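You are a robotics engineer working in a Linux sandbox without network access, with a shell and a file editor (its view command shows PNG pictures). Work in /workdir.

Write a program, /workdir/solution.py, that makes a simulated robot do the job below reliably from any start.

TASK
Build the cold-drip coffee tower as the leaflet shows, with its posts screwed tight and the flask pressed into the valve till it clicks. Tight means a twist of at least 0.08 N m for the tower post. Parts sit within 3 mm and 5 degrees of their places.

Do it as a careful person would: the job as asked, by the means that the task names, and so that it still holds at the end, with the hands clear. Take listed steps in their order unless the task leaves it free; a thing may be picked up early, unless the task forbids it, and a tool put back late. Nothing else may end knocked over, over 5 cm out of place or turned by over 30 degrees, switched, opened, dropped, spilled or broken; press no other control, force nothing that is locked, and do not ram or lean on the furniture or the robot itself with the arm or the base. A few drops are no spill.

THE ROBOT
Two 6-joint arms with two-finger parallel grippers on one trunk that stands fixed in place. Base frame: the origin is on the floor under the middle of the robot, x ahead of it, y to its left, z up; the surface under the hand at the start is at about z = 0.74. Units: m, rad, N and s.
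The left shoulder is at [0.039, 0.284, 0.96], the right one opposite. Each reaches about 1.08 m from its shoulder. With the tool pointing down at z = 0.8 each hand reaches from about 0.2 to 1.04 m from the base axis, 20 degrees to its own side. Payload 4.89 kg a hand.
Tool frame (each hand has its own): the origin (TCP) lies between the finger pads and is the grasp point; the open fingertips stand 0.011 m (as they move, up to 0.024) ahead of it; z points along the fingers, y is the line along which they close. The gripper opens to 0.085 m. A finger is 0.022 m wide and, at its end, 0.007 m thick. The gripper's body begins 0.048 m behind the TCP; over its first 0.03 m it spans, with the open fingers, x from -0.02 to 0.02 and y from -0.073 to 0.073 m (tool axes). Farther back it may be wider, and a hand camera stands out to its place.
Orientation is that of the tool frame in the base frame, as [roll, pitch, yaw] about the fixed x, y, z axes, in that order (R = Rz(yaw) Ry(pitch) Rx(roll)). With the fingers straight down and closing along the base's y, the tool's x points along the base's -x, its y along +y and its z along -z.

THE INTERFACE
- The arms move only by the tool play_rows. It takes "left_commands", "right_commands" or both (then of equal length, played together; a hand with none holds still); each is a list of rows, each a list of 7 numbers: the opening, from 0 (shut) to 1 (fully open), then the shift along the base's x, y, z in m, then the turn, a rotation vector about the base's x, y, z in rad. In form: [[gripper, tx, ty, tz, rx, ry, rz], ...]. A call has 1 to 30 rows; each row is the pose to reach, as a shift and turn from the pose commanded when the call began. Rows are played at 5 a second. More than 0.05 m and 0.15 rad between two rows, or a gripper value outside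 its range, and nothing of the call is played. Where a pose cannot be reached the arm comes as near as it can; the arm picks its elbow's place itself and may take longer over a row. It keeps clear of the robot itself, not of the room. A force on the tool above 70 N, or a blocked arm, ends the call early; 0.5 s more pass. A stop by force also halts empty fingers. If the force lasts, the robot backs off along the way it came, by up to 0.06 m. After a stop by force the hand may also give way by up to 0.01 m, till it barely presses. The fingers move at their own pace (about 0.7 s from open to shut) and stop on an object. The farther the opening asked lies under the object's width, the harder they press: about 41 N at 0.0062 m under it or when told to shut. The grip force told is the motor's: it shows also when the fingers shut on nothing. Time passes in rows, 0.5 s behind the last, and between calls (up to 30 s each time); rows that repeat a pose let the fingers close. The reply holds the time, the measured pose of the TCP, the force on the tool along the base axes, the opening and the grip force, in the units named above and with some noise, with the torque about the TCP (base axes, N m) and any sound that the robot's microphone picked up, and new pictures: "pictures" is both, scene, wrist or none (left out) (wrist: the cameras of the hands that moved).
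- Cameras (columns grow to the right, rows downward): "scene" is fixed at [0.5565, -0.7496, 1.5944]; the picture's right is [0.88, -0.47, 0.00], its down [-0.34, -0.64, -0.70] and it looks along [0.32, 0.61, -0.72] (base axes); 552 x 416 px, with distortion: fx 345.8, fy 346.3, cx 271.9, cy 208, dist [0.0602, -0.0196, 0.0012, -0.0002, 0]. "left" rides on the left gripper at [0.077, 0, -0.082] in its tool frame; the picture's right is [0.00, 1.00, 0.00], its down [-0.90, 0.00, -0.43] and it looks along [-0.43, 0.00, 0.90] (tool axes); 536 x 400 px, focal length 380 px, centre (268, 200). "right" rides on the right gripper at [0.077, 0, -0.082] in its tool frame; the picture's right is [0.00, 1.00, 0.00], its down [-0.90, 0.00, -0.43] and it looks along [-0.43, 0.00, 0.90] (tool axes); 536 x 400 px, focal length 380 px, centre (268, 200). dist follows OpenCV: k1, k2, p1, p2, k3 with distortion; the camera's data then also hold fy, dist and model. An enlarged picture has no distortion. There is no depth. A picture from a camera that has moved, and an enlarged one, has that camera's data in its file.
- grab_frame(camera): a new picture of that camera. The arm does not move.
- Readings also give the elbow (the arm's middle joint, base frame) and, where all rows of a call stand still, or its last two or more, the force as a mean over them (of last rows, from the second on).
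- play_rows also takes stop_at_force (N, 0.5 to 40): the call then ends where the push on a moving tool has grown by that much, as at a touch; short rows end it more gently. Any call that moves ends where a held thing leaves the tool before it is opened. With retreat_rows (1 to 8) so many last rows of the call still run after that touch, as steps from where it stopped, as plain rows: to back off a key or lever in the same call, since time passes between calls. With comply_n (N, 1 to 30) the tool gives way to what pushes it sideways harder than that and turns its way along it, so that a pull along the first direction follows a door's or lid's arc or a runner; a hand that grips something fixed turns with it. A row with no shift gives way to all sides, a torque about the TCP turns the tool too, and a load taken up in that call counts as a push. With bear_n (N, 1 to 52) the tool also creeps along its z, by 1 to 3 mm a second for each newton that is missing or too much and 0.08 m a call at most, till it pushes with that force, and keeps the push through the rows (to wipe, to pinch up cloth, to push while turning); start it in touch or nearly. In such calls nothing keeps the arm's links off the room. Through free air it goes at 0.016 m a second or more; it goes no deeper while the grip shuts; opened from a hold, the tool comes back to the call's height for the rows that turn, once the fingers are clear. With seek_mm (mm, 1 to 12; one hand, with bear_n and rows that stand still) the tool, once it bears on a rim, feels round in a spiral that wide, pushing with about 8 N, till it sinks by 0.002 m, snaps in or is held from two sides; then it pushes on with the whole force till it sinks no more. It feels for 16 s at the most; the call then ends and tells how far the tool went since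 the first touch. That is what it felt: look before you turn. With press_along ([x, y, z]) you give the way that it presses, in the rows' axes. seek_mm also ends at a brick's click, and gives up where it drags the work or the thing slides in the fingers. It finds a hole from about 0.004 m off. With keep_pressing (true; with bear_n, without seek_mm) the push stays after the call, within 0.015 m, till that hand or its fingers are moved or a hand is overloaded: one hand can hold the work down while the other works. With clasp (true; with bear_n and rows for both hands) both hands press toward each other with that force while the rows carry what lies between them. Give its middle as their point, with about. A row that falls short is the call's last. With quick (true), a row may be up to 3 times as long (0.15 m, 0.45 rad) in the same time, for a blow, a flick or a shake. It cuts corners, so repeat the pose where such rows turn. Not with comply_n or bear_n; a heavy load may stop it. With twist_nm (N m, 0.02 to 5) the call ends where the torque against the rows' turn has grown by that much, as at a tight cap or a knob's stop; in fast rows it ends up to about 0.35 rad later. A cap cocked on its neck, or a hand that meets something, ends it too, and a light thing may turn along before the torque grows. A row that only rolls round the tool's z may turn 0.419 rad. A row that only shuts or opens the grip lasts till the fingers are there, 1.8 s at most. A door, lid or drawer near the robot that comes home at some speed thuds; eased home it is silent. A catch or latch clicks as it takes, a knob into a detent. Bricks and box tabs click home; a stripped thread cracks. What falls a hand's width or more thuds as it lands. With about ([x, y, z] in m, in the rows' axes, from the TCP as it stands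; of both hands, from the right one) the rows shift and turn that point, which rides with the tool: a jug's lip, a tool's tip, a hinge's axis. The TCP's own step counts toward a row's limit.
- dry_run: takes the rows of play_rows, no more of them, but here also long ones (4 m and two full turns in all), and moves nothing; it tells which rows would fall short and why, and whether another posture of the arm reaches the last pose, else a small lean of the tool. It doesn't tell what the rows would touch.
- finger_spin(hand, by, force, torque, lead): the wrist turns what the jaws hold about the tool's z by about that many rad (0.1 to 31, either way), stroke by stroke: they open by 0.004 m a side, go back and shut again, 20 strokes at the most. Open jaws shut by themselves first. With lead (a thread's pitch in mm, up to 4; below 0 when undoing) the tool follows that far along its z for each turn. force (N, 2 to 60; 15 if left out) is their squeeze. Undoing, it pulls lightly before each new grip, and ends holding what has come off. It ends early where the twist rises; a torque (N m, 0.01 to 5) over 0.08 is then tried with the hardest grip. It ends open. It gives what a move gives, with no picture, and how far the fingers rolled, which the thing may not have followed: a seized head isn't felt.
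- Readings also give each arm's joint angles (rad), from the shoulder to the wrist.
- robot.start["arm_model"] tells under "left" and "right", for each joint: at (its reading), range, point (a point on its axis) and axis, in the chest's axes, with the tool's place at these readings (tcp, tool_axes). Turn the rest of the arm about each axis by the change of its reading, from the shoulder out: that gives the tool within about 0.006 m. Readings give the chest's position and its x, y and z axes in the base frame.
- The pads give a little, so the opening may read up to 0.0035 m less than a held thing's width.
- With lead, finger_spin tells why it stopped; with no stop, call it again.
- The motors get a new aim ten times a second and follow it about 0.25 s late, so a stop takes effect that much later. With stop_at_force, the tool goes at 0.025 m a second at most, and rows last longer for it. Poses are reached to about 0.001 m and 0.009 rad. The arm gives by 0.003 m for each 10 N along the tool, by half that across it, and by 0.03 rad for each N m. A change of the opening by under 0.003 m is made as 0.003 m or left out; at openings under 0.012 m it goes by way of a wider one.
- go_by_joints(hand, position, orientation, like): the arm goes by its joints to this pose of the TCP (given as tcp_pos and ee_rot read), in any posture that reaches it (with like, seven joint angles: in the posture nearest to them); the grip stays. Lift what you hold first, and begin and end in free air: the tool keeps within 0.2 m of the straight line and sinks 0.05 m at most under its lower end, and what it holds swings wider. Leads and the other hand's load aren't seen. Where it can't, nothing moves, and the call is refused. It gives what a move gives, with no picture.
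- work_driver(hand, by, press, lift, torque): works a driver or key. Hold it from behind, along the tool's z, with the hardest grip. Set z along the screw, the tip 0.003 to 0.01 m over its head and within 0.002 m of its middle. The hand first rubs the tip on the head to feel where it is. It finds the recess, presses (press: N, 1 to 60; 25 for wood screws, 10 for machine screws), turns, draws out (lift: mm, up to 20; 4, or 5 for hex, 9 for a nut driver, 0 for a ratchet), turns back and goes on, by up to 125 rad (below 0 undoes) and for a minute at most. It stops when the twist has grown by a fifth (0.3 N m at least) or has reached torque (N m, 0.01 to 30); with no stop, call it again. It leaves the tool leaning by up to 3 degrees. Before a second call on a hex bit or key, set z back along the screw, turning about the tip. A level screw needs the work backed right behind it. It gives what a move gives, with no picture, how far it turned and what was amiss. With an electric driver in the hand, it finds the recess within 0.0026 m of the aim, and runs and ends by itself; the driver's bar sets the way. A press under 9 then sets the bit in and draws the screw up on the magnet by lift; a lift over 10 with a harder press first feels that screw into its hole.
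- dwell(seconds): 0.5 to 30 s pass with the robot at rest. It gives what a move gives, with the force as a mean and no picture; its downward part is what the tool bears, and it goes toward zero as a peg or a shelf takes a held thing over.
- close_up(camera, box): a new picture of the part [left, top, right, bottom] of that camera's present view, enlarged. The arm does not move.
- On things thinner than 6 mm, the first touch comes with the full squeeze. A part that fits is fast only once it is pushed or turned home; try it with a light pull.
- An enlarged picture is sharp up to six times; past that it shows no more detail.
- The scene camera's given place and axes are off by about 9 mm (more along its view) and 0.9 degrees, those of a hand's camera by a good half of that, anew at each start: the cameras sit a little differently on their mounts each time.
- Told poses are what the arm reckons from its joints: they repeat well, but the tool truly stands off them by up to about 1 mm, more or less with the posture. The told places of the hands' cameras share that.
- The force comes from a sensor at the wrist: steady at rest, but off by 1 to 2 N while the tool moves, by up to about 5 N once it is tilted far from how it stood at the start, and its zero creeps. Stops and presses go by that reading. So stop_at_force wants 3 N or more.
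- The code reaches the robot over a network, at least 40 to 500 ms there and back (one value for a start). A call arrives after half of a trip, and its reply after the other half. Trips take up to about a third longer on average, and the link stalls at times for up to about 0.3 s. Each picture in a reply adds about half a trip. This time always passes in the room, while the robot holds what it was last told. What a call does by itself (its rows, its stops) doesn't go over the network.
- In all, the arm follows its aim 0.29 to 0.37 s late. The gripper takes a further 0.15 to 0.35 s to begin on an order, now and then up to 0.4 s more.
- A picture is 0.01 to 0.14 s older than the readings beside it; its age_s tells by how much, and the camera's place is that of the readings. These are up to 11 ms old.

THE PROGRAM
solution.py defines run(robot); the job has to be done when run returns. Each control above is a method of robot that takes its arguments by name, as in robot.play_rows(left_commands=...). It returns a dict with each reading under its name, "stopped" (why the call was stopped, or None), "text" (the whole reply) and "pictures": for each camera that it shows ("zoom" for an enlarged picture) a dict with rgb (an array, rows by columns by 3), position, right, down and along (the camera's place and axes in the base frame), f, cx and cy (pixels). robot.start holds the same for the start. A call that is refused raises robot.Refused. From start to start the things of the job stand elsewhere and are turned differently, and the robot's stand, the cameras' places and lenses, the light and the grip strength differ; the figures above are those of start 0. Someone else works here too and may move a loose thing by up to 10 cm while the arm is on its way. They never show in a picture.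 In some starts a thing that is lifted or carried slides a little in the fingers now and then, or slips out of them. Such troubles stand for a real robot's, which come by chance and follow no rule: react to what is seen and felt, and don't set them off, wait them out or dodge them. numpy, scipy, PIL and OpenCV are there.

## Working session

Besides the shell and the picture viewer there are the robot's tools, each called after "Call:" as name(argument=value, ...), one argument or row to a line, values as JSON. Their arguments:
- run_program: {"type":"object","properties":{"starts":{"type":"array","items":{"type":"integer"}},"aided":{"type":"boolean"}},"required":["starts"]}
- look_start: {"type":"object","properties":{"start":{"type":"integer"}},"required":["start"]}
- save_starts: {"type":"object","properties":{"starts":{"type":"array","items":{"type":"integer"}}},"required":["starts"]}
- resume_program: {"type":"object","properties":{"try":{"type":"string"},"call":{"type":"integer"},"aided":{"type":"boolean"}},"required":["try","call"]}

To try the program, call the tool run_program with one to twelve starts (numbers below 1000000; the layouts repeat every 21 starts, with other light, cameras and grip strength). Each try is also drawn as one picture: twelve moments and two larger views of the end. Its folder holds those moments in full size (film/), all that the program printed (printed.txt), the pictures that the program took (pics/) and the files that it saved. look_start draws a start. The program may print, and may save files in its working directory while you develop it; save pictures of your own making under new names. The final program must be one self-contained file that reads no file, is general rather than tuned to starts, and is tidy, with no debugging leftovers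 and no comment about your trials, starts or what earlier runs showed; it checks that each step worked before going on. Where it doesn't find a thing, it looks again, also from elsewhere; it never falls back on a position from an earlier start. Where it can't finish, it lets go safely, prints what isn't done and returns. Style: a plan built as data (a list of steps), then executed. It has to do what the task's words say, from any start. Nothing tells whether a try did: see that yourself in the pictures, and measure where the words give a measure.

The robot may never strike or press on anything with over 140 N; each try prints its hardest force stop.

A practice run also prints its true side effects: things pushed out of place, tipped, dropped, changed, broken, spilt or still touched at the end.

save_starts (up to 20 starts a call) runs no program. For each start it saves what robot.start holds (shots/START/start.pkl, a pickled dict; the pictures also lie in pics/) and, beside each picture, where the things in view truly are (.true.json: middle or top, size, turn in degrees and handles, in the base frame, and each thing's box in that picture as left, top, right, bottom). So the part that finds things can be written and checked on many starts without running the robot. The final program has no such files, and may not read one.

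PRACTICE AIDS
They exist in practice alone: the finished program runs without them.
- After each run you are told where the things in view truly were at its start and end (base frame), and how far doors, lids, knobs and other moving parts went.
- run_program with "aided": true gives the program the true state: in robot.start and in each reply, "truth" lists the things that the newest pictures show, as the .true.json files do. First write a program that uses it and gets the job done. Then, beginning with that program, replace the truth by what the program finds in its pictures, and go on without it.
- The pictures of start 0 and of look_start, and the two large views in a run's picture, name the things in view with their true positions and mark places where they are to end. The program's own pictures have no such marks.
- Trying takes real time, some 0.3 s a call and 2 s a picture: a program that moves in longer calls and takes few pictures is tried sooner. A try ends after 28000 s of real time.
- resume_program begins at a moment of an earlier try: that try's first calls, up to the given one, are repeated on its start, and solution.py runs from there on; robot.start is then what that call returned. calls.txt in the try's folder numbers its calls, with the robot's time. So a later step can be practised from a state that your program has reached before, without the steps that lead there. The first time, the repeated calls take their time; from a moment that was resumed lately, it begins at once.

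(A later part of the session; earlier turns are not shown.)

```bash
cd /workdir; cat src/h_hands.py src/j_plan.py
```

```text
# ---------------------------------------------------------------- looking, taking and leaving

SAFE_HEIGHT = 1.14
SQUEEZE = 0.009
STANDING = [0.002, 0.002, FIRM, FIRM, FIRM, FIRM]
SLIDING = [FIRM, FIRM, 0.005, FIRM, FIRM, FIRM]
SWINGING = [0.005, FIRM, 0.005, FIRM, 0.1, FIRM]


def parking(side):
    return Pose(np.array([0.45, 0.55 * SIDES[side], SAFE_HEIGHT]), FINGERS_DOWN)


def survey_poses(side):
    sign, far = SIDES[side], pitched(0.45) @ FINGERS_DOWN @ yawed(2.6 * SIDES[side])
    return [Pose(np.array([x, y * sign, SAFE_HEIGHT]), R) for x, y, R in (
        (0.6, 0.45, FINGERS_DOWN), (0.6, 0.13, FINGERS_DOWN), (0.82, 0.1, yawed(-0.35 * sign) @ far), (0.84, 0.42, far))]


def backed(tool, distance):
    return tool.shifted(-distance * tool.axis)


def between_pads(hold, grip):
    """A part's pose in the tool's frame, once the jaws have centred it and turned it square to their pads."""
    square = Pose(np.zeros(3), swing(hold.R @ grip.tool.R[:, 1], np.eye(3)[1])) @ hold
    return square.shifted([0, -square.place(grip.tool.p)[1], 0])


class Hands:
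    """Both arms at the bench. One works while the other is parked."""

    def __init__(self, robot):
        self.arms, self.bench = {side: Arm(robot, side) for side in SIDES}, Bench()
        self.just_found = set()

    def space(self, arm, *without):
        spheres = hand_spheres(max(arm.width, arm.opening))
        if arm.load:
            skin = arm.hold.place(arm.load.kind.skin)
            spheres = np.vstack([spheres, np.c_[skin, np.full(len(skin), 0.004)]])
        return Space(arm.side, self.bench.drums(*without), spheres)

    def route(self, arm, goal):
        space = self.space(arm)
        path = find_route(space, arm.aim, goal, arm.load and self.bench.risk(min(arm.aim.p[2], goal.p[2])))
        arm.follow(path, np.clip(0.8 * space.clearance(path)[1:], 0.008, 0.04))

    def park(self, *arms):
        for arm in arms:
            if norm(arm.pose.p - parking(arm.side).p) > 0.02:
                self.route(arm, parking(arm.side))

    def travel(self, arm, goal):
        self.park(*[other for other in self.arms.values() if other is not arm])
        self.route(arm, goal)

    def check_way(self, arm, poses, *without):
        """Makes sure that the hand has room to go straight through these poses."""
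        space = Space(arm.side, self.bench.drums(*without), hand_spheres(arm.width))
        if min(space.clearance(straight(start, end)).min() for start, end in zip([arm.aim] + poses, poses)) < -0.002:
            raise Trouble('no room for the %s hand' % arm.side)

    def leave(self, arm):
        """Goes back out of a tight place by the way it came."""
        if arm.way_out:
            path, arm.way_out = straight(arm.aim, arm.way_out, 0.005), None
            arm.follow(path, np.interp(norm(path.p[1:] - path.p[0], axis=1), [0.01, 0.05], [0.006, 0.02]))

    def look(self, arm):
        """Takes a picture, and notes any loose part that has gone from its place."""
        view = arm.look()
        for thing in self.bench.present():
            if thing.state == 'loose' and view.lacks(thing):
                thing.state = 'lost'
                say('gone:', thing.kind.name)  # DEV
        return view

    def look_at(self, point, distance, tilts=(0.0, 0.3, 0.6), unlike=()):
        """Looks at a point, from another side than in the given views."""
        turns = np.array([yawed(heading) @ pitched(tilt) @ FINGERS_DOWN @ yawed(roll) for tilt in tilts
                          for heading in np.arange(16) * np.pi / 8 for roll in np.arange(8) * np.pi / 4])
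        cameras = Pose(point - distance * turns[:, :, 2], turns)
        tools, options = cameras @ CAMERA.inverse(), []
        sight_lines = point - np.linspace(0.06, distance, 12)[:, None, None] * cameras.axis
        cost = 20 * np.maximum(0.02 - depth_outside(sight_lines, self.bench.drums()).min(0), 0)
        cost += sum(6 * np.maximum(cameras.axis @ view.camera.axis - 0.75, 0) for view in unlike)
        cost[tools.p[:, 0] < 0.42] = np.inf
        for arm in self.arms.values():
            arm.opening = FULL_OPENING
            space = self.space(arm)
            total = cost + awkwardness(space, [tools]) + 10 * (space.clearance(tools) < ROOMY)
            total += norm(tools.p - arm.pose.p, axis=1) + 0.1 * norm(turn_of(tools.R @ arm.pose.R.T), axis=1)
            options.append((total.min(), arm, tools[total.argmin()]))
        least, arm, tool = min(options, key=lambda option: option[0])
        if least > 10:
            raise Trouble('no place to look from')
        self.travel(arm, tool)
        return self.look(arm)

    def find_again(self, thing):
        """Looks for a part where it was last, and then all over the table."""
        last = np.r_[thing.middle[:2].clip([0.6, -0.5], [0.95, 0.6]), TABLE]
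        places = [np.array([x, y, TABLE]) for x in (0.65, 0.92) for y in (-0.45, -0.15, 0.15, 0.5)]
        views = []
        for place in [last, last] + sorted(places, key=lambda place: norm(place - last)):
            views.append(self.look_at(place, 0.42, unlike=views[-1:]))
            if len(views) > 1 and self.bench.search(thing, views[-6:]) and self.study(thing, views):
                return
        raise Trouble('the %s is nowhere in view' % thing.kind.name)

    def study(self, thing, views):
        """Adds close views of a part from three sides, and tells whether they bear out how it seems to lie."""
        for _ in range(2):
            seeming, close = Thing(thing.kind, thing.pose), []
            for share, tilts in ((0.5, (0.3, 0.6, 0.8)), (1.5, (0.3, 0.6, 0.8)), (1, (0.0, 0.3, 0.6))):
                point = seeming.pose.place(share * thing.kind.middle)
                close.append(self.look_at(point, 0.2 + thing.kind.height / 3, tilts, close))
            views += close
            thing.state = 'lost'
            if not self.bench.search(thing, close):
                return False
            say('found again', thing.kind.name, thing.middle, 'tilt', np.degrees(thing.pose.tilt), 'moved', norm(thing.middle - seeming.middle) / MM)  # DEV
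            verify(self, thing, close)  # DEV
            if norm(thing.middle - seeming.middle) < 0.03:
                break
        self.bench.review(thing, close)
        self.just_found.add(thing)
        return True

    def locate(self, thing, view):
        """Fits a part in a close view. If it isn't where it was, the move has to be planned anew."""
        near, far = Thing(thing.kind, thing.pose), Thing(thing.kind, thing.pose)
        merits = [fit([loose_body(ghost)], [view], self.bench.present(thing), reaches).merit
                  for ghost, reaches in ((near, (4, 2)), (far, (16, 8, 4, 2)))]
        ghost = far if merits[1] > merits[0] + 0.05 else near
        say('locate', thing.kind.name, (ghost.pose.p - thing.pose.p) / MM, 'tilt', np.degrees(thing.pose.tilt), *merits, 'merit', max(merits))  # DEV
        show(view, [ghost], self.bench.present(thing))  # DEV
        if thing.state == 'lost' or max(merits) < 0.45 and thing not in self.just_found:
            thing.state = 'lost'
            raise Trouble('the %s is not where it was' % thing.kind.name)
        if max(merits) >= 0.45:
            shift, thing.pose = norm(ghost.middle - thing.middle), ghost.pose
            if shift > 0.008:
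                raise Trouble('the %s has shifted' % thing.kind.name)

    def see_hold(self, arm, view, start, spread, reaches=(6, 3, 2)):
        """How well the load fits this picture, and how it then sits in the fingers."""
        ghost = Thing(arm.load.kind, view.tool @ start)
        pads = Pose(view.tool.p, yawed(bearing(view.tool.R[:, 1]) - np.pi / 2))
        body = fit([Body([ghost], spread, pads)], [view], self.bench.present(arm.load), reaches)
        return body.merit, view.tool.inverse() @ ghost.pose

    def check_hold(self, arm, view):
        """Takes up any slide of the load since it was last seen, or a swing about the pads. Tells whether it moved far."""
        (clearness, before), down = arm.hold_seen, -arm.pose.R[2]
        fits = [self.see_hold(arm, view, before.shifted(slide * down), SLIDING) for slide in np.arange(0, 0.03, 0.004)]
        merit, seen = max(fits, key=lambda found: found[0] + 0.08 * (found is fits[0]))
        say('  hold', 'was', clearness, 'scan', *['%.0f:%.2f' % ((f[1].p - before.p) @ down / MM, f[0]) for f in fits])  # DEV
        if merit < 0.75 * clearness or arm.load.kind.sides:
            swung = [self.see_hold(arm, view, Pose(np.zeros(3), pitched(angle)) @ start, SWINGING, (12, 6, 3, 2))
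                     for start in (before, seen) for angle in (0, -0.1, 0.1, -0.25, 0.25)]
            say('  swung', max(f[0] for f in swung))  # DEV
            merit, seen = max([(merit + 0.1, seen)] + swung, key=lambda found: found[0])
        skin = arm.load.kind.skin
        moved = norm(seen.place(skin) - before.place(skin), axis=1).max() * (merit > 0.35)
        if moved > 0.0015:
            say('  SLID', arm.pose.R @ (seen.p - before.p) / MM, np.degrees(turn_of(seen.R @ before.R.T)))  # DEV
            arm.hold, arm.hold_seen = seen @ before.inverse() @ arm.hold, (clearness, seen)
        if moved > 0.004:
            arm.grip = replace(arm.grip, tool=arm.hold.inverse())
        arm.load.pose = arm.pose @ arm.hold
        show(view, [arm.load], self.bench.present(arm.load))  # DEV
        return moved > 0.004

    def take(self, thing, move):
        arm, grip = self.arms[move.side], move.grip
        thing.pose, rise = move.start.best(move.side, grip)[1], move.start.rise(grip)
        say('take', thing.kind.name, arm.side, 'tilt', np.degrees(np.arccos(-grip.tool.R[2, 2])), 'under' if grip.tool.R[2, 0] <= 0 else 'over')  # DEV
        arm.opening = grip.width + TAKING_PLAY
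        self.travel(arm, backed(thing.pose @ grip.tool, rise))
        self.locate(thing, self.look(arm))
        tool = thing.pose @ grip.tool
        self.check_way(arm, [backed(tool, rise), tool, tool.shifted(rise * UP)], thing)
        arm.way_out = backed(tool, rise)
        arm.shift(arm.way_out)
        if arm.feel(tool, 6):
            thing.state = 'lost'
            raise Trouble('the fingers met something on their way to the %s' % thing.kind.name)
        arm.set_opening(grip.width - SQUEEZE)
        say('  width', arm.width / MM, 'force', arm.force)  # DEV
        if not -0.005 < arm.width - grip.width < 0.002:
            arm.set_opening(grip.width + TAKING_PLAY)
            thing.state = 'lost'
            raise Trouble('the fingers did not close on the %s' % thing.kind.name)
        arm.load, arm.grip, arm.origin, arm.sounds, thing.state = thing, grip, thing.pose, '', 'held'
        arm.hold = between_pads(arm.pose.inverse() @ thing.pose, grip)
        self.learn_hold(arm)
        arm.way_out = arm.aim.shifted(move.start.lift(grip) * UP)
        self.leave(arm)
        return arm

    def learn_hold(self, arm):
        """Sees how a part that still stands sits in the fingers, and lets go of it if that isn't as it should be."""
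        view, thing = arm.look(), arm.load
        across = np.cross(arm.pose.R[:, 1], UP) @ arm.pose.R
        fits = [self.see_hold(arm, view, arm.hold.shifted(shift * across), STANDING) for shift in (0, -0.004, 0.004, -0.008, 0.008)]
        merit, seen = max(fits, key=lambda found: found[0] + 0.1 * (found is fits[0]))
        say('  stands', merit, (seen.p - arm.hold.p) / MM, *['%.2f' % f[0] for f in fits])  # DEV
        show(view, [Thing(thing.kind, arm.pose @ seen)], self.bench.present(thing))  # DEV
        if merit < 0.3 or norm(seen.p - arm.hold.p) > 0.004:
            self.let_go(arm)
            thing.state = 'lost'
            raise Trouble('the %s sat askew in the fingers' % thing.kind.name)
        arm.hold = arm.hold.shifted((seen.p - arm.hold.p) * [1, 0, 1] * (merit > 0.4))
        arm.hold_seen = self.see_hold(arm, view, seen, SLIDING)

    def let_go(self, arm):
        thing, arm.load = arm.load, None
        thing.state = 'loose'
        arm.set_opening(arm.width + LEAVING_PLAY)
        self.leave(arm)

    def carry(self, arm, stop):
        """Takes the load to above a stop, anew if it has slid on the way. Gives its pose there and the last picture."""
        for _ in range(4):
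            cost, pose = stop.best(arm.side, arm.grip)
            if cost == np.inf:
                break
            tool = pose @ arm.hold.inverse()
            self.travel(arm, tool.shifted(stop.lift(arm.grip) * UP))
            view = self.look(arm)
            if not self.check_hold(arm, view):
                arm.way_out = tool.shifted(stop.rise(arm.grip) * UP)
                return pose, view
        raise Trouble('the %s has slid too far in the fingers' % arm.load.kind.name)

    def set_down(self, arm, stop):
        """Feels the load down onto the table. If it can't stay as it is left, it has to be looked for."""
        thing, (pose, _) = arm.load, self.carry(arm, stop)
        arm.shift(arm.holding_at(Pose(np.r_[pose.p[:2], thing.pose.p[2]], pose.R)))
        tool = arm.holding_at(pose)
        if not arm.feel(tool.shifted(0.006 * UP)):
            arm.feel(tool.shifted(-0.008 * UP), 3.5, 0.0015)
        say('set down', thing.kind.name, pose.p, np.degrees(pose.tilt), (thing.pose.p - pose.p) / MM)  # DEV
        if thing.pose.p[2] - pose.p[2] > 0.02:
            raise Trouble('the %s met something above the table' % thing.kind.name)
        self.let_go(arm)
        thing.pose = alike(thing, pose)
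        if thing.settled(stances(thing.kind, True))[1] > 0.002:
            thing.state = 'lost'

    def put_back(self, arm):
        """Sets the load down where it was taken from, or else on a free spot."""
        thing, site = arm.load, self.bench.all(BASE)[0].pose.p
        spots = (free_spots(self.bench, thing, site, tilt) for tilt in (leaving_tilt(thing), thing.pose.tilt))
        for pose in chain([arm.origin], *spots):
            try:
                return self.set_down(arm, Stop(self.bench, thing, pose, False))
            except Slipped:
                raise
            except Trouble:
                self.leave(arm)
        raise Trouble('no place to put the %s down' % thing.kind.name)

# ---------------------------------------------------------------- the leaflet's steps

FIT, SCREW = Builder.fit_part, Builder.screw_post
PLAN = [
    Step('find the parts', Builder.survey),
    Step('set the base in its place', Builder.place_base),
    Step('stand the first post in its hole', FIT, POST, BASE, height=20, inside=4, corner=0),
    Step('screw the first post tight', SCREW),
    Step('stand the second post in its hole', FIT, POST, BASE, height=20, inside=4, corner=1),
    Step('screw the second post tight', SCREW),
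    Step('stand the third post in its hole', FIT, POST, BASE, height=20, inside=4, corner=2),
    Step('screw the third post tight', SCREW),
    Step('put the carafe in the recess', FIT, CARAFE, BASE, height=18, inside=6),
    Step('put the funnel on the carafe', FIT, FUNNEL, CARAFE, height=92.5, inside=7),
    Step('slide the large holder down the posts', FIT, LARGE_HOLDER, POST, height=134.5, inside=162.5),
    Step('put the cup in the large holder', FIT, CUP, LARGE_HOLDER, height=-3, inside=18),
    Step('lay the spreader in the cup', FIT, SPREADER, CUP, height=73.5, inside=24),
    Step('put the small holder on the posts', FIT, SMALL_HOLDER, POST, height=270, inside=27),
    Step('cap the first post', FIT, FINIAL, POST, height=285, inside=12, corner=0),
    Step('cap the second post', FIT, FINIAL, POST, height=285, inside=12, corner=1),
    Step('cap the third post', FIT, FINIAL, POST, height=285, inside=12, corner=2),
    Step('put the valve in the small holder', FIT, VALVE, SMALL_HOLDER, height=-9, inside=24),
    Step('press the flask into the valve till it clicks', FIT, FLASK, VALVE, height=31, inside=20),
    Step('put the lid on the flask', FIT, LID, FLASK, height=117, inside=8),
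    Step('move the hands clear', Builder.stand_back),
]
ATTEMPTS = 7


def run(robot):
    builder, attempts = Builder(robot, PLAN), dict.fromkeys(PLAN, 0)
    restore(builder)  # DEV
    while len(builder.done) < len(PLAN) and not any(arm.load for arm in builder.arms.values()):
        step = next(step for step in PLAN if step not in builder.done)
        if attempts[step] == ATTEMPTS:
            break
        attempts[step] += 1
        checkpoint(builder, step)  # DEV
        try:
            builder.done[step] = step.action(builder, step)
            builder.just_found.clear()
        except Trouble as trouble:
            print('%s: %s' % (step.words, trouble))
            say('TROUBLE', trouble)  # DEV
            builder.recover()
    for step in PLAN:
        if step not in builder.done:
            print('not done:', step.words)
            break  # DEV
```

```bash
cd /workdir; sed -n 1,230p src/i_build.py
```

```text
# ---------------------------------------------------------------- building

LEAD, THREAD_DEPTH = 1.25, 3.5 * MM
TIGHT, WIDE, EASY, HARDEST_PRESS = 0.14, 0.07, 4.0, 58
RECESS_FLOOR = TABLE + 0.018


@dataclass(eq=False)
class Step:
    """A part goes onto another, with its lowest point so high above the other's. The last stretch is inside."""
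    words: str
    action: object
    part: Kind = None
    onto: Kind = None
    height: float = 0
    inside: float = 0
    corner: int = None


def bearers(bench, step):
    """The built parts that take the step's part."""
    things = [thing for thing in bench.all(step.onto) if thing.state == 'built']
    if step.onto is POST:
        base = bench.all(BASE)[0].pose
        things.sort(key=lambda post: (bearing(base.inverse().place(post.pose.p)) + 1) % (2 * np.pi))
        return things if step.corner is None else things[step.corner:step.corner + 1]
    return things


def goal(bench, step):
    things = bearers(bench, step)
    middle = np.mean([thing.pose.p for thing in things], 0)
    frame = Pose(middle + step.height * MM * UP, yawed(bearing(things[0].pose.p - middle)))
    if step.part is POST:
        return frame.shifted(HOLE_CIRCLE * MM * level(things[0].pose.yaw + THIRDS[step.corner]))
    return frame


def tower_stop(bench, step, thing):
    return Stop(bench, thing, goal(bench, step), False, step.inside * MM)


def next_part(bench, step):
    """A part for the step. Of several, one that has fallen comes first, then one that the others don't hem in."""
    return min((thing for thing in bench.all(step.part) if thing.state != 'built'),
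               key=lambda thing: (thing.pose.tilt < 0.2, thing.pose.p[1] + thing.pose.p[0] / 2))


def foresee(bench, site, plan):
    """For each step that fits a part: the step, its part and the bench as it will be by then."""
    copies = {thing: Thing(thing.kind, thing.pose, thing.state) for thing in bench.things}
    later = replace(bench, things=list(copies.values()))
    base = later.all(BASE)[0]
    base.pose, base.state = Pose(site, base.pose.R), 'built'
    for step in plan:
        if step.onto:
            part = next_part(later, step)
            yield step, next(thing for thing in copies if copies[thing] is part), later, part
            part.pose, part.state = goal(later, step), 'built'


def plan_relay(bench, thing, site, later, part, step):
    """A move to a free spot from which the part can go into the tower by the time of its step."""
    start, end = Stop(bench, thing, thing.pose, True), tower_stop(later, step, part)
    best, least, tilt = None, np.inf, leaving_tilt(thing)
    for count, pose in enumerate(free_spots(bench, thing, site, tilt) if plan_move(start, start) else ()):
        rest = Pose(np.r_[pose.place(thing.kind.middle)[:2], TABLE]) if tilt == TIPPING else pose
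        onward = plan_move(Stop(later, part, rest, True), end)
        move = onward and plan_move(start, Stop(bench, thing, pose, False))
        if move and move.cost + onward.cost < least:
            best, least = move, move.cost + onward.cost
        if least < EASY + 0.3 * count:
            break
    return best


def probe_offsets(spread):
    """Shifts at which a part is tried: none, then rings of that spacing."""
    rings = [(1, 6)] if spread == 0.001 else [(1, 6), (2, 12)] if spread else []
    return [np.zeros(3)] + [ring * spread * level(2 * np.pi * k / count) for ring, count in rings for k in range(count)]


class Builder(Hands):
    def __init__(self, robot, plan):
        super().__init__(robot)
        self.plan, self.done, self.tower_in_doubt, self.clicked = plan, {}, False, False

    def tower(self):
        return [thing for thing in self.bench.things if thing.state == 'built']

    def survey(self, step):
        bench, views = self.bench, []
        for arm in self.arms.values():
            arm.shift(Pose(np.r_[arm.pose.p[:2], max(SAFE_HEIGHT, arm.pose.p[2])], arm.pose.R), 0.04)
        bench.things = []
        for arm in self.arms.values():
            for pose in survey_poses(arm.side):
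                self.travel(arm, pose)
                views.append(arm.look())
        bench.map_table(views)
        bench.take_stock(views)
        bench.calibrate(views)
        for place in [(x, y, TABLE) for y in (-0.3, 0.0, 0.4) for x in (0.65, 0.9)]:
            if bench.missing():
                views.append(self.look_at(np.array(place), 0.5, (0.0, 0.3)))
                bench.take_stock(views)
        if set(bench.missing()) - {BLOCK}:
            raise Trouble('not in view: ' + ', '.join(kind.name for kind in bench.missing()))
        for arm in reversed(self.arms.values()):
            views += self.circle_base(arm)
        bench.calibrate(views)
        bench.refit(views)
        bench.calibrate(views)
        bench.map_table(views)
        audit(self)  # DEV

    def circle_base(self, arm):
        """Views of the base from near and far with the wrist rolled, which tell how the camera sits."""
        top, views = self.bench.all(BASE)[0].pose.p + BASE.height * UP, []
        tilts, headings = (grid.ravel() for grid in np.meshgrid(np.arange(0, 0.8, 0.1), np.arange(-0.9, 1, 0.3)))
        leans = yawed(bearing(top - shoulder(arm.side)) + headings) @ pitched(tilts) @ FINGERS_DOWN
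        for distance, roll in ((0.3, 2), (0.3, 0), (0.3, -2), (0.13, -2), (0.13, 0), (0.13, 2)):
            tools = backed(Pose(top, leans @ yawed(roll * SIDES[arm.side])), distance)
            cost = awkwardness(self.space(arm), [tools]) + tilts + 0.1 * np.abs(headings)
            if cost.min() < 2:
                self.travel(arm, tools[cost.argmin()])
                views.append(arm.look())
        return views

    def find_lost(self):
        if self.tower_in_doubt:
            self.find_tower()
        for _ in self.bench.things:
            for thing in [thing for thing in self.bench.things if thing.state == 'lost'][:1]:
                self.find_again(thing)

    def find_tower(self):
        """Finds the base again, with all that is built on it. While it is bare, its site is chosen anew."""
        tower, base, views = self.tower(), self.bench.all(BASE)[0], []
        for _ in range(3):
            views.append(self.look_at(base.middle, 0.55, (0.0, 0.2, 0.4), views))
        found = Search(BASE, views, self.bench.present(*tower)).best(stances(BASE), self.bench.is_possible)
        if not found:
            raise Trouble('the tower is nowhere in view')
        change = alike(base, found.pose) @ base.pose.inverse()
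        shift = norm(found.pose.p - base.pose.p)
        for thing in tower:
            thing.pose = change @ thing.pose
        self.tower_in_doubt = False
        self.just_found.add(base)
        if tower == [base] and shift > 0.01:
            base.state = 'loose'
            raise Trouble('the base has been moved')

    def relay(self, thing, move):
        self.set_down(self.take(thing, move), move.end)

    def next_relay(self, site):
        """The next part to put aside, being in the base's way or out of reach once the tower stands, and its move."""
        hemmed_in = None
        for step, thing, later, part in foresee(self.bench, site, self.plan):
            if crowding(self.bench, thing, site[None])[0] > 0 and thing.kind is not POST or not plan_move(
                    Stop(later, part, part.pose, True), tower_stop(later, step, part)):
                move = plan_relay(self.bench, thing, site, later, part, step)
                if move:
                    return thing, move
                if crowding(self.bench, thing, site[None])[0] > 0:
                    hemmed_in = thing
        if hemmed_in:
            raise Trouble('no way to put the %s aside' % hemmed_in.kind.name)
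        return None

    def place_base(self, step):
        """Clears a site that both arms reach, and slides the base there."""
        base, site = self.bench.all(BASE)[0], choose_site(self.bench)
        say('site', site, 'from', base.pose.p)  # DEV
        for _ in range(20):
            self.find_lost()
            relay = self.next_relay(site)
            if relay:
                self.relay(*relay)
            elif norm(site - base.pose.p) > 0.008:
                self.slide_base(base, site)
            else:
                base.state = 'built'
                return base
        raise Trouble('the base did not get to its site')

    def slide_base(self, base, site):
        """Draws the base along by its recess, with the fingers shut."""
        way = (site - base.pose.p) / norm(site - base.pose.p)
        tilts, headings, rolls = (grid.ravel() for grid in np.meshgrid(np.arange(0, 0.7, 0.1), np.arange(-1.2, 1.3, 0.3),
                                                                       np.arange(12) * np.pi / 6))
        options = []
        for arm in self.arms.values():
            turns = yawed(bearing(base.pose.p - shoulder(arm.side)) + headings) @ pitched(tilts) @ FINGERS_DOWN @ yawed(rolls)
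            tips = np.linspace(base.pose.p + 0.014 * way, site + 0.026 * way, 5) + (RECESS_FLOOR - TABLE) * UP
            tips = np.vstack([tips, tips[[0, -1]] + STANDOFF * UP])
            cost = 2 * tilts + 0.3 * np.abs(np.sin(rolls)) + awkwardness(
                Space(arm.side, self.bench.drums(base), hand_spheres(0)), [backed(Pose(tip, turns), fingertip(0)) for tip in tips])
            options.append((cost.min(), arm, backed(Pose(tips[0], turns[cost.argmin()]), fingertip(0))))
        least, arm, tool = min(options, key=lambda option: option[0])
        if least == np.inf:
            raise Trouble('the base is out of reach')
        arm.opening, before = 0.0, base.pose.p
        self.travel(arm, tool.shifted(STANDOFF * UP))
        self.locate(base, self.look(arm))
        if any(thing.state == 'lost' for thing in self.bench.things):
            return
        tool = tool.shifted(base.pose.p - before)
        arm.shift(tool.shifted(0.02 * UP))
        arm.way_out = tool.shifted(STANDOFF * UP)
        if not arm.feel(tool.shifted(-0.008 * UP), 4, 0.002) or arm.pose.p[2] > tool.p[2] + 0.004:
            base.state = 'lost'
            raise Trouble('the fingers did not find the recess')
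        say('recess at', (arm.pose.p - tool.p) / MM, arm.side, 'tilt', np.degrees(np.arccos(-tool.R[2, 2])))  # DEV
        whole = site - base.pose.p + 0.012 * way
        count = int(norm(whole) / 0.004) + 1
        for rows in np.array_split(np.arange(count), count // 30 + 1):
            arm.rows([[*(whole * (row + 1) / count), 0, 0, 0] for row in range(len(rows))], bear_n=15, press_along=[0, 0, -1])
        base.pose, arm.way_out = Pose(site, base.pose.R), arm.pose.shifted(STANDOFF * UP)
        self.leave(arm)
        if not self.bench.search(base, [self.look_at(site, 0.33, (0.0, 0.2))]):
            base.state = 'lost'
        say('base now', (base.pose.p - site) / MM)  # DEV

    def fit_part(self, step):
        """Seats a part in the tower, unless it has slipped right into its place."""
        for thing in self.bench.all(step.part):
            if thing.state == 'lost' and norm((thing.pose.p - goal(self.bench, step).p)[:2]) < 0.04:
```

```bash
cd /workdir; sed -n 231,420p src/i_build.py
```

```text
                if self.confirm(thing, step, []):
                    return thing
        arm = self.fetch(step)
        thing = arm.load
        self.seat(arm, step, self.carry(arm, tower_stop(self.bench, step, thing))[1])
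        if thing.kind is FLASK:
            self.press(arm)
        arm.nudge(0.0007 * UP)
        self.let_go(arm)
        if not self.confirm(thing, step, [self.look(arm)]):
            raise Trouble('the %s did not stay in its place' % thing.kind.name)
        return thing

    def fetch(self, step):
        """Takes the step's part in a grip that suits its place, by way of free spots if it has to be gripped anew."""
        bench = self.bench
        for _ in range(4):
            self.find_lost()
            thing = next_part(bench, step)
            move = plan_move(Stop(bench, thing, thing.pose, True), tower_stop(bench, step, thing))
            if move:
                return self.take(thing, move)
            relay = plan_relay(bench, thing, bench.all(BASE)[0].pose.p, bench, thing, step)
            if not relay:
                break
            self.relay(thing, relay)
        thing.state = 'lost'
        raise Trouble('no grip takes the %s to its place' % thing.kind.name)

    def sight_tower(self, view, turned=False):
        """Fits the tower's place, and then its heading too, if the picture shows enough of it."""
        ghosts, base = {thing: Thing(thing.kind, thing.pose) for thing in self.tower()}, self.bench.all(BASE)[0]
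        for yaw, reaches in ((FIRM, (12, 6)), (0.1, (8, 4, 2) if turned else (3, 2))):
            body = Body(list(ghosts.values()), [0.01, 0.01, FIRM, FIRM, FIRM, yaw], Pose(ghosts[base].pose.p))
            fit([body], [view], self.bench.present(*ghosts), reaches)
        say('  tower', (ghosts[base].pose.p - base.pose.p)[:2] / MM, np.degrees(wrapped(ghosts[base].pose.yaw - base.pose.yaw)), 'support', body.support, body.marks)  # DEV
        show(view, list(ghosts.values()), self.bench.present(*ghosts))  # DEV
        if body.marks >= 35 and body.found:
            for thing, ghost in ghosts.items():
                thing.pose = ghost.pose
        elif body.marks >= 35 and base not in self.just_found:
            self.tower_in_doubt = True
            raise Trouble('the tower is not where it was')

    def aim_at(self, arm, step, view=None):
        """Looks at the load and the tower, and sets the load right above its place."""
        if not view:
            view = self.look(arm)
            self.check_hold(arm, view)
        self.sight_tower(view)
        things = bearers(self.bench, step)
        place = goal(self.bench, step)
        if step.onto is not BASE:
            ghosts = [Thing(thing.kind, thing.pose) for thing in things]
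            body = fit([Body(ghosts, STANDING, Pose(place.p))], [view], self.bench.present(*things), (3, 2))
            say('  bearer', (ghosts[0].pose.p - things[0].pose.p)[:2] / MM, 'merit', body.merit, body.marks)  # DEV
            show(view, ghosts, self.bench.present(*things))  # DEV
            place = place.shifted((ghosts[0].pose.p - things[0].pose.p).clip(-0.0015, 0.0015) * (body.merit > 0.5))
        above = arm.holding_at(Pose(np.r_[place.p[:2], arm.load.pose.p[2]], place.R))
        self.check_way(arm, [above, arm.holding_at(place)])
        arm.shift(above)
        arm.way_out = Pose(np.r_[arm.aim.p[:2], arm.way_out.p[2]], arm.aim.R)
        return place

    def seat(self, arm, step, view):
        """Aims, from near by in the end, and feels the load into its place. After a miss it looks again."""
        hover = step.inside * MM + 0.05
        for spread in (0, 0.001, 0.0015, 0.0025):
            place, view = self.aim_at(arm, step, view), None
            if arm.load.pose.p[2] - place.p[2] > hover + 0.05:
                if arm.feel(arm.holding_at(place.shifted(hover * UP)), 6):
                    raise Trouble('the hand met the tower')
                place = self.aim_at(arm, step)
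            if step.part is POST:
                self.gauge(arm, place)
            slack = min(0.003, step.inside * MM / 2) + 0.008 * (step.part is FLASK)
            if any(self.lower(arm, place.shifted(offset), slack) for offset in probe_offsets(spread)):
                return
            arm.shift(arm.aim.shifted(max(0, place.p[2] + hover - arm.load.pose.p[2]) * UP), 0.008)
        raise Trouble('the %s does not go into its place' % step.part.name)

    def gauge(self, arm, place):
        """Touches the base beside the hole with the post, which tells how far it reaches below the fingers."""
        base = self.bench.all(BASE)[0].pose
        spot = Pose(base.p + 0.85 * (place.p - base.p) * [1, 1, 0] + BASE.height * UP)
        arm.shift(arm.holding_at(Pose(np.r_[spot.p[:2], arm.load.pose.p[2]])))
        if not arm.feel(arm.holding_at(spot.shifted(0.006 * UP))):
            if not arm.feel(arm.holding_at(spot.shifted(-0.03 * UP)), 4, 0.002):
                raise Trouble('the post does not reach the base')
        say('  gauge', (arm.load.pose.p - spot.p) / MM)  # DEV
        arm.hold = arm.hold.shifted((spot.p - arm.load.pose.p)[2] * arm.pose.R[2])
        arm.nudge(0.003 * UP)

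    def lower(self, arm, place, slack):
        """Lowers the load over this place and gives way to sideways pushes. Tells whether it came within the slack."""
        def height():
            return arm.load.pose.p[2] - place.p[2]
        arm.nudge((arm.holding_at(place).p - arm.aim.p) * [1, 1, 0])
        free, blocks = arm.force, 0
        for _ in range(14):
            near = height() < 0.012
            touched = arm.feel(arm.aim.shifted(-(height() + 0.005 if near else min(height() - 0.008, 0.04)) * UP),
                               4, 0.002 if near else 0.004)
            arm.nudge(-0.001 * touched * UP)
            push = arm.force - free
            say('  lower', touched, (arm.load.pose.p - place.p) / MM, 'push', push)  # DEV
            blocked, sideways = touched and push[2] > 2, push * [1, 1, 0]
            if height() < (slack if blocked else -0.003):
                return True
            blocks += blocked
            if blocked and (norm(sideways) < 1.2 or blocks > 3):
                break
            if norm(sideways) > 1.2:
                arm.nudge(0.0015 * blocked * UP + sideways * (0.0007 / norm(sideways) if blocked else 0.00015))
        arm.nudge(0.003 * UP)
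        return False

    def press(self, arm):
        """Presses the flask down till it clicks, and on till it is home. The push is kept upright as it grows."""
        free, enough = arm.force * [1, 1, 0], HARDEST_PRESS
        for _ in range(45):
            if not self.clicked and ('snap' in arm.sounds or 'click' in arm.sounds):
                self.clicked, enough = True, min(HARDEST_PRESS + 4, max(arm.force[2], 10) + 8)
            if arm.force[2] > enough:
                break
            arm.nudge(-0.0013 * UP + 0.0001 * (arm.force - free) * [1, 1, 0])
            say('  press', arm.load.pose.p, arm.force, arm.width / MM, arm.reply.get('heard'))  # DEV
        arm.shift(arm.aim.shifted(GIVE * max(arm.force[2], 0) * UP))
        if not self.clicked:
            raise Trouble('the flask did not click')

    def confirm(self, thing, step, views):
        """Tells whether a part is in its place, from the side too if the given view doesn't show that."""
        thing.state = 'loose'
        for count in range(4):
            if count == len(views):
                point = goal(self.bench, step).place(thing.kind.middle)
                views.append(self.look_at(point, 0.3, (0.6, 0.9) if count % 2 else (0.4, 0.7), views))
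                self.sight_tower(views[-1])
            thing.pose = alike(thing, goal(self.bench, step))
            ghost = Thing(thing.kind, thing.pose)
            body = fit([Body([ghost], STANDING, Pose(thing.pose.p))], views[-1:], self.bench.present(thing), (5, 3, 2))
            say('confirm', thing.kind.name, (ghost.pose.p - thing.pose.p) / MM, 'merit', body.merit, body.support, body.marks)  # DEV
            show(views[-1], [ghost], self.bench.present(thing))  # DEV
            if body.merit > 0.4 and norm(ghost.pose.p - thing.pose.p) < 0.004:
                thing.state = 'built' if thing.kind is not FLASK or self.clicked else 'loose'
                return thing.state == 'built'
        thing.state = 'lost'
        return False

    def screw_post(self, step):
        """Turns the post by its shaft till the twist rises."""
        post, options = self.done[self.plan[self.plan.index(step) - 1]], []
        tools = (post.pose @ grips(POST)[0].tool).spun(np.arange(24) * np.pi / 12)
        for arm in self.arms.values():
            cost = awkwardness(Space(arm.side, self.bench.drums(), hand_spheres(WIDE)), [tools])
            cost += norm(tools.p - arm.pose.p, axis=1) + 0.05 * norm(turn_of(tools.R @ arm.pose.R.T), axis=1)
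            options.append((cost.min(), arm, tools[cost.argmin()]))
        least, arm, tool = min(options, key=lambda option: option[0])
        if least == np.inf:
            raise Trouble('the post is out of reach')
        arm.set_opening(WIDE)
        self.travel(arm, tool)
        stop, rolled = None, 0
        while not stop and rolled < 30:
            stop = arm.call('finger_spin', hand=arm.side, by=31 - rolled, force=25, torque=TIGHT, lead=LEAD)
            rolled += max(abs(arm.reply['fingers rolled']), 1)
        say('screwed', arm.side, stop, rolled, (arm.pose.p - tool.p) / MM)  # DEV
        arm.set_opening(WIDE)
        if not stop or 'torque' not in stop:
            raise Trouble('the post did not come tight')
        post.pose = post.pose.shifted(-THREAD_DEPTH * UP)
        self.sight_tower(self.look_at(self.bench.all(BASE)[0].middle, 0.48, (0.0, 0.2, 0.4)), turned=True)
        return post

    def stand_back(self, step):
        self.park(*self.arms.values())

    def recover(self):
        """Gets the hands clear, and puts a part that is still held back where it was taken from."""
        self.done = {step: thing for step, thing in self.done.items() if not thing or thing.state == 'built'}
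        for arm in list(self.arms.values()) * 2:
            if arm.load and arm.width < arm.opening + 0.002:
                arm.load.state, arm.load = 'lost', None
            try:
                self.leave(arm)
                if arm.load:
                    self.put_back(arm)
            except Trouble as trouble:
                print('while getting clear:', trouble)
```

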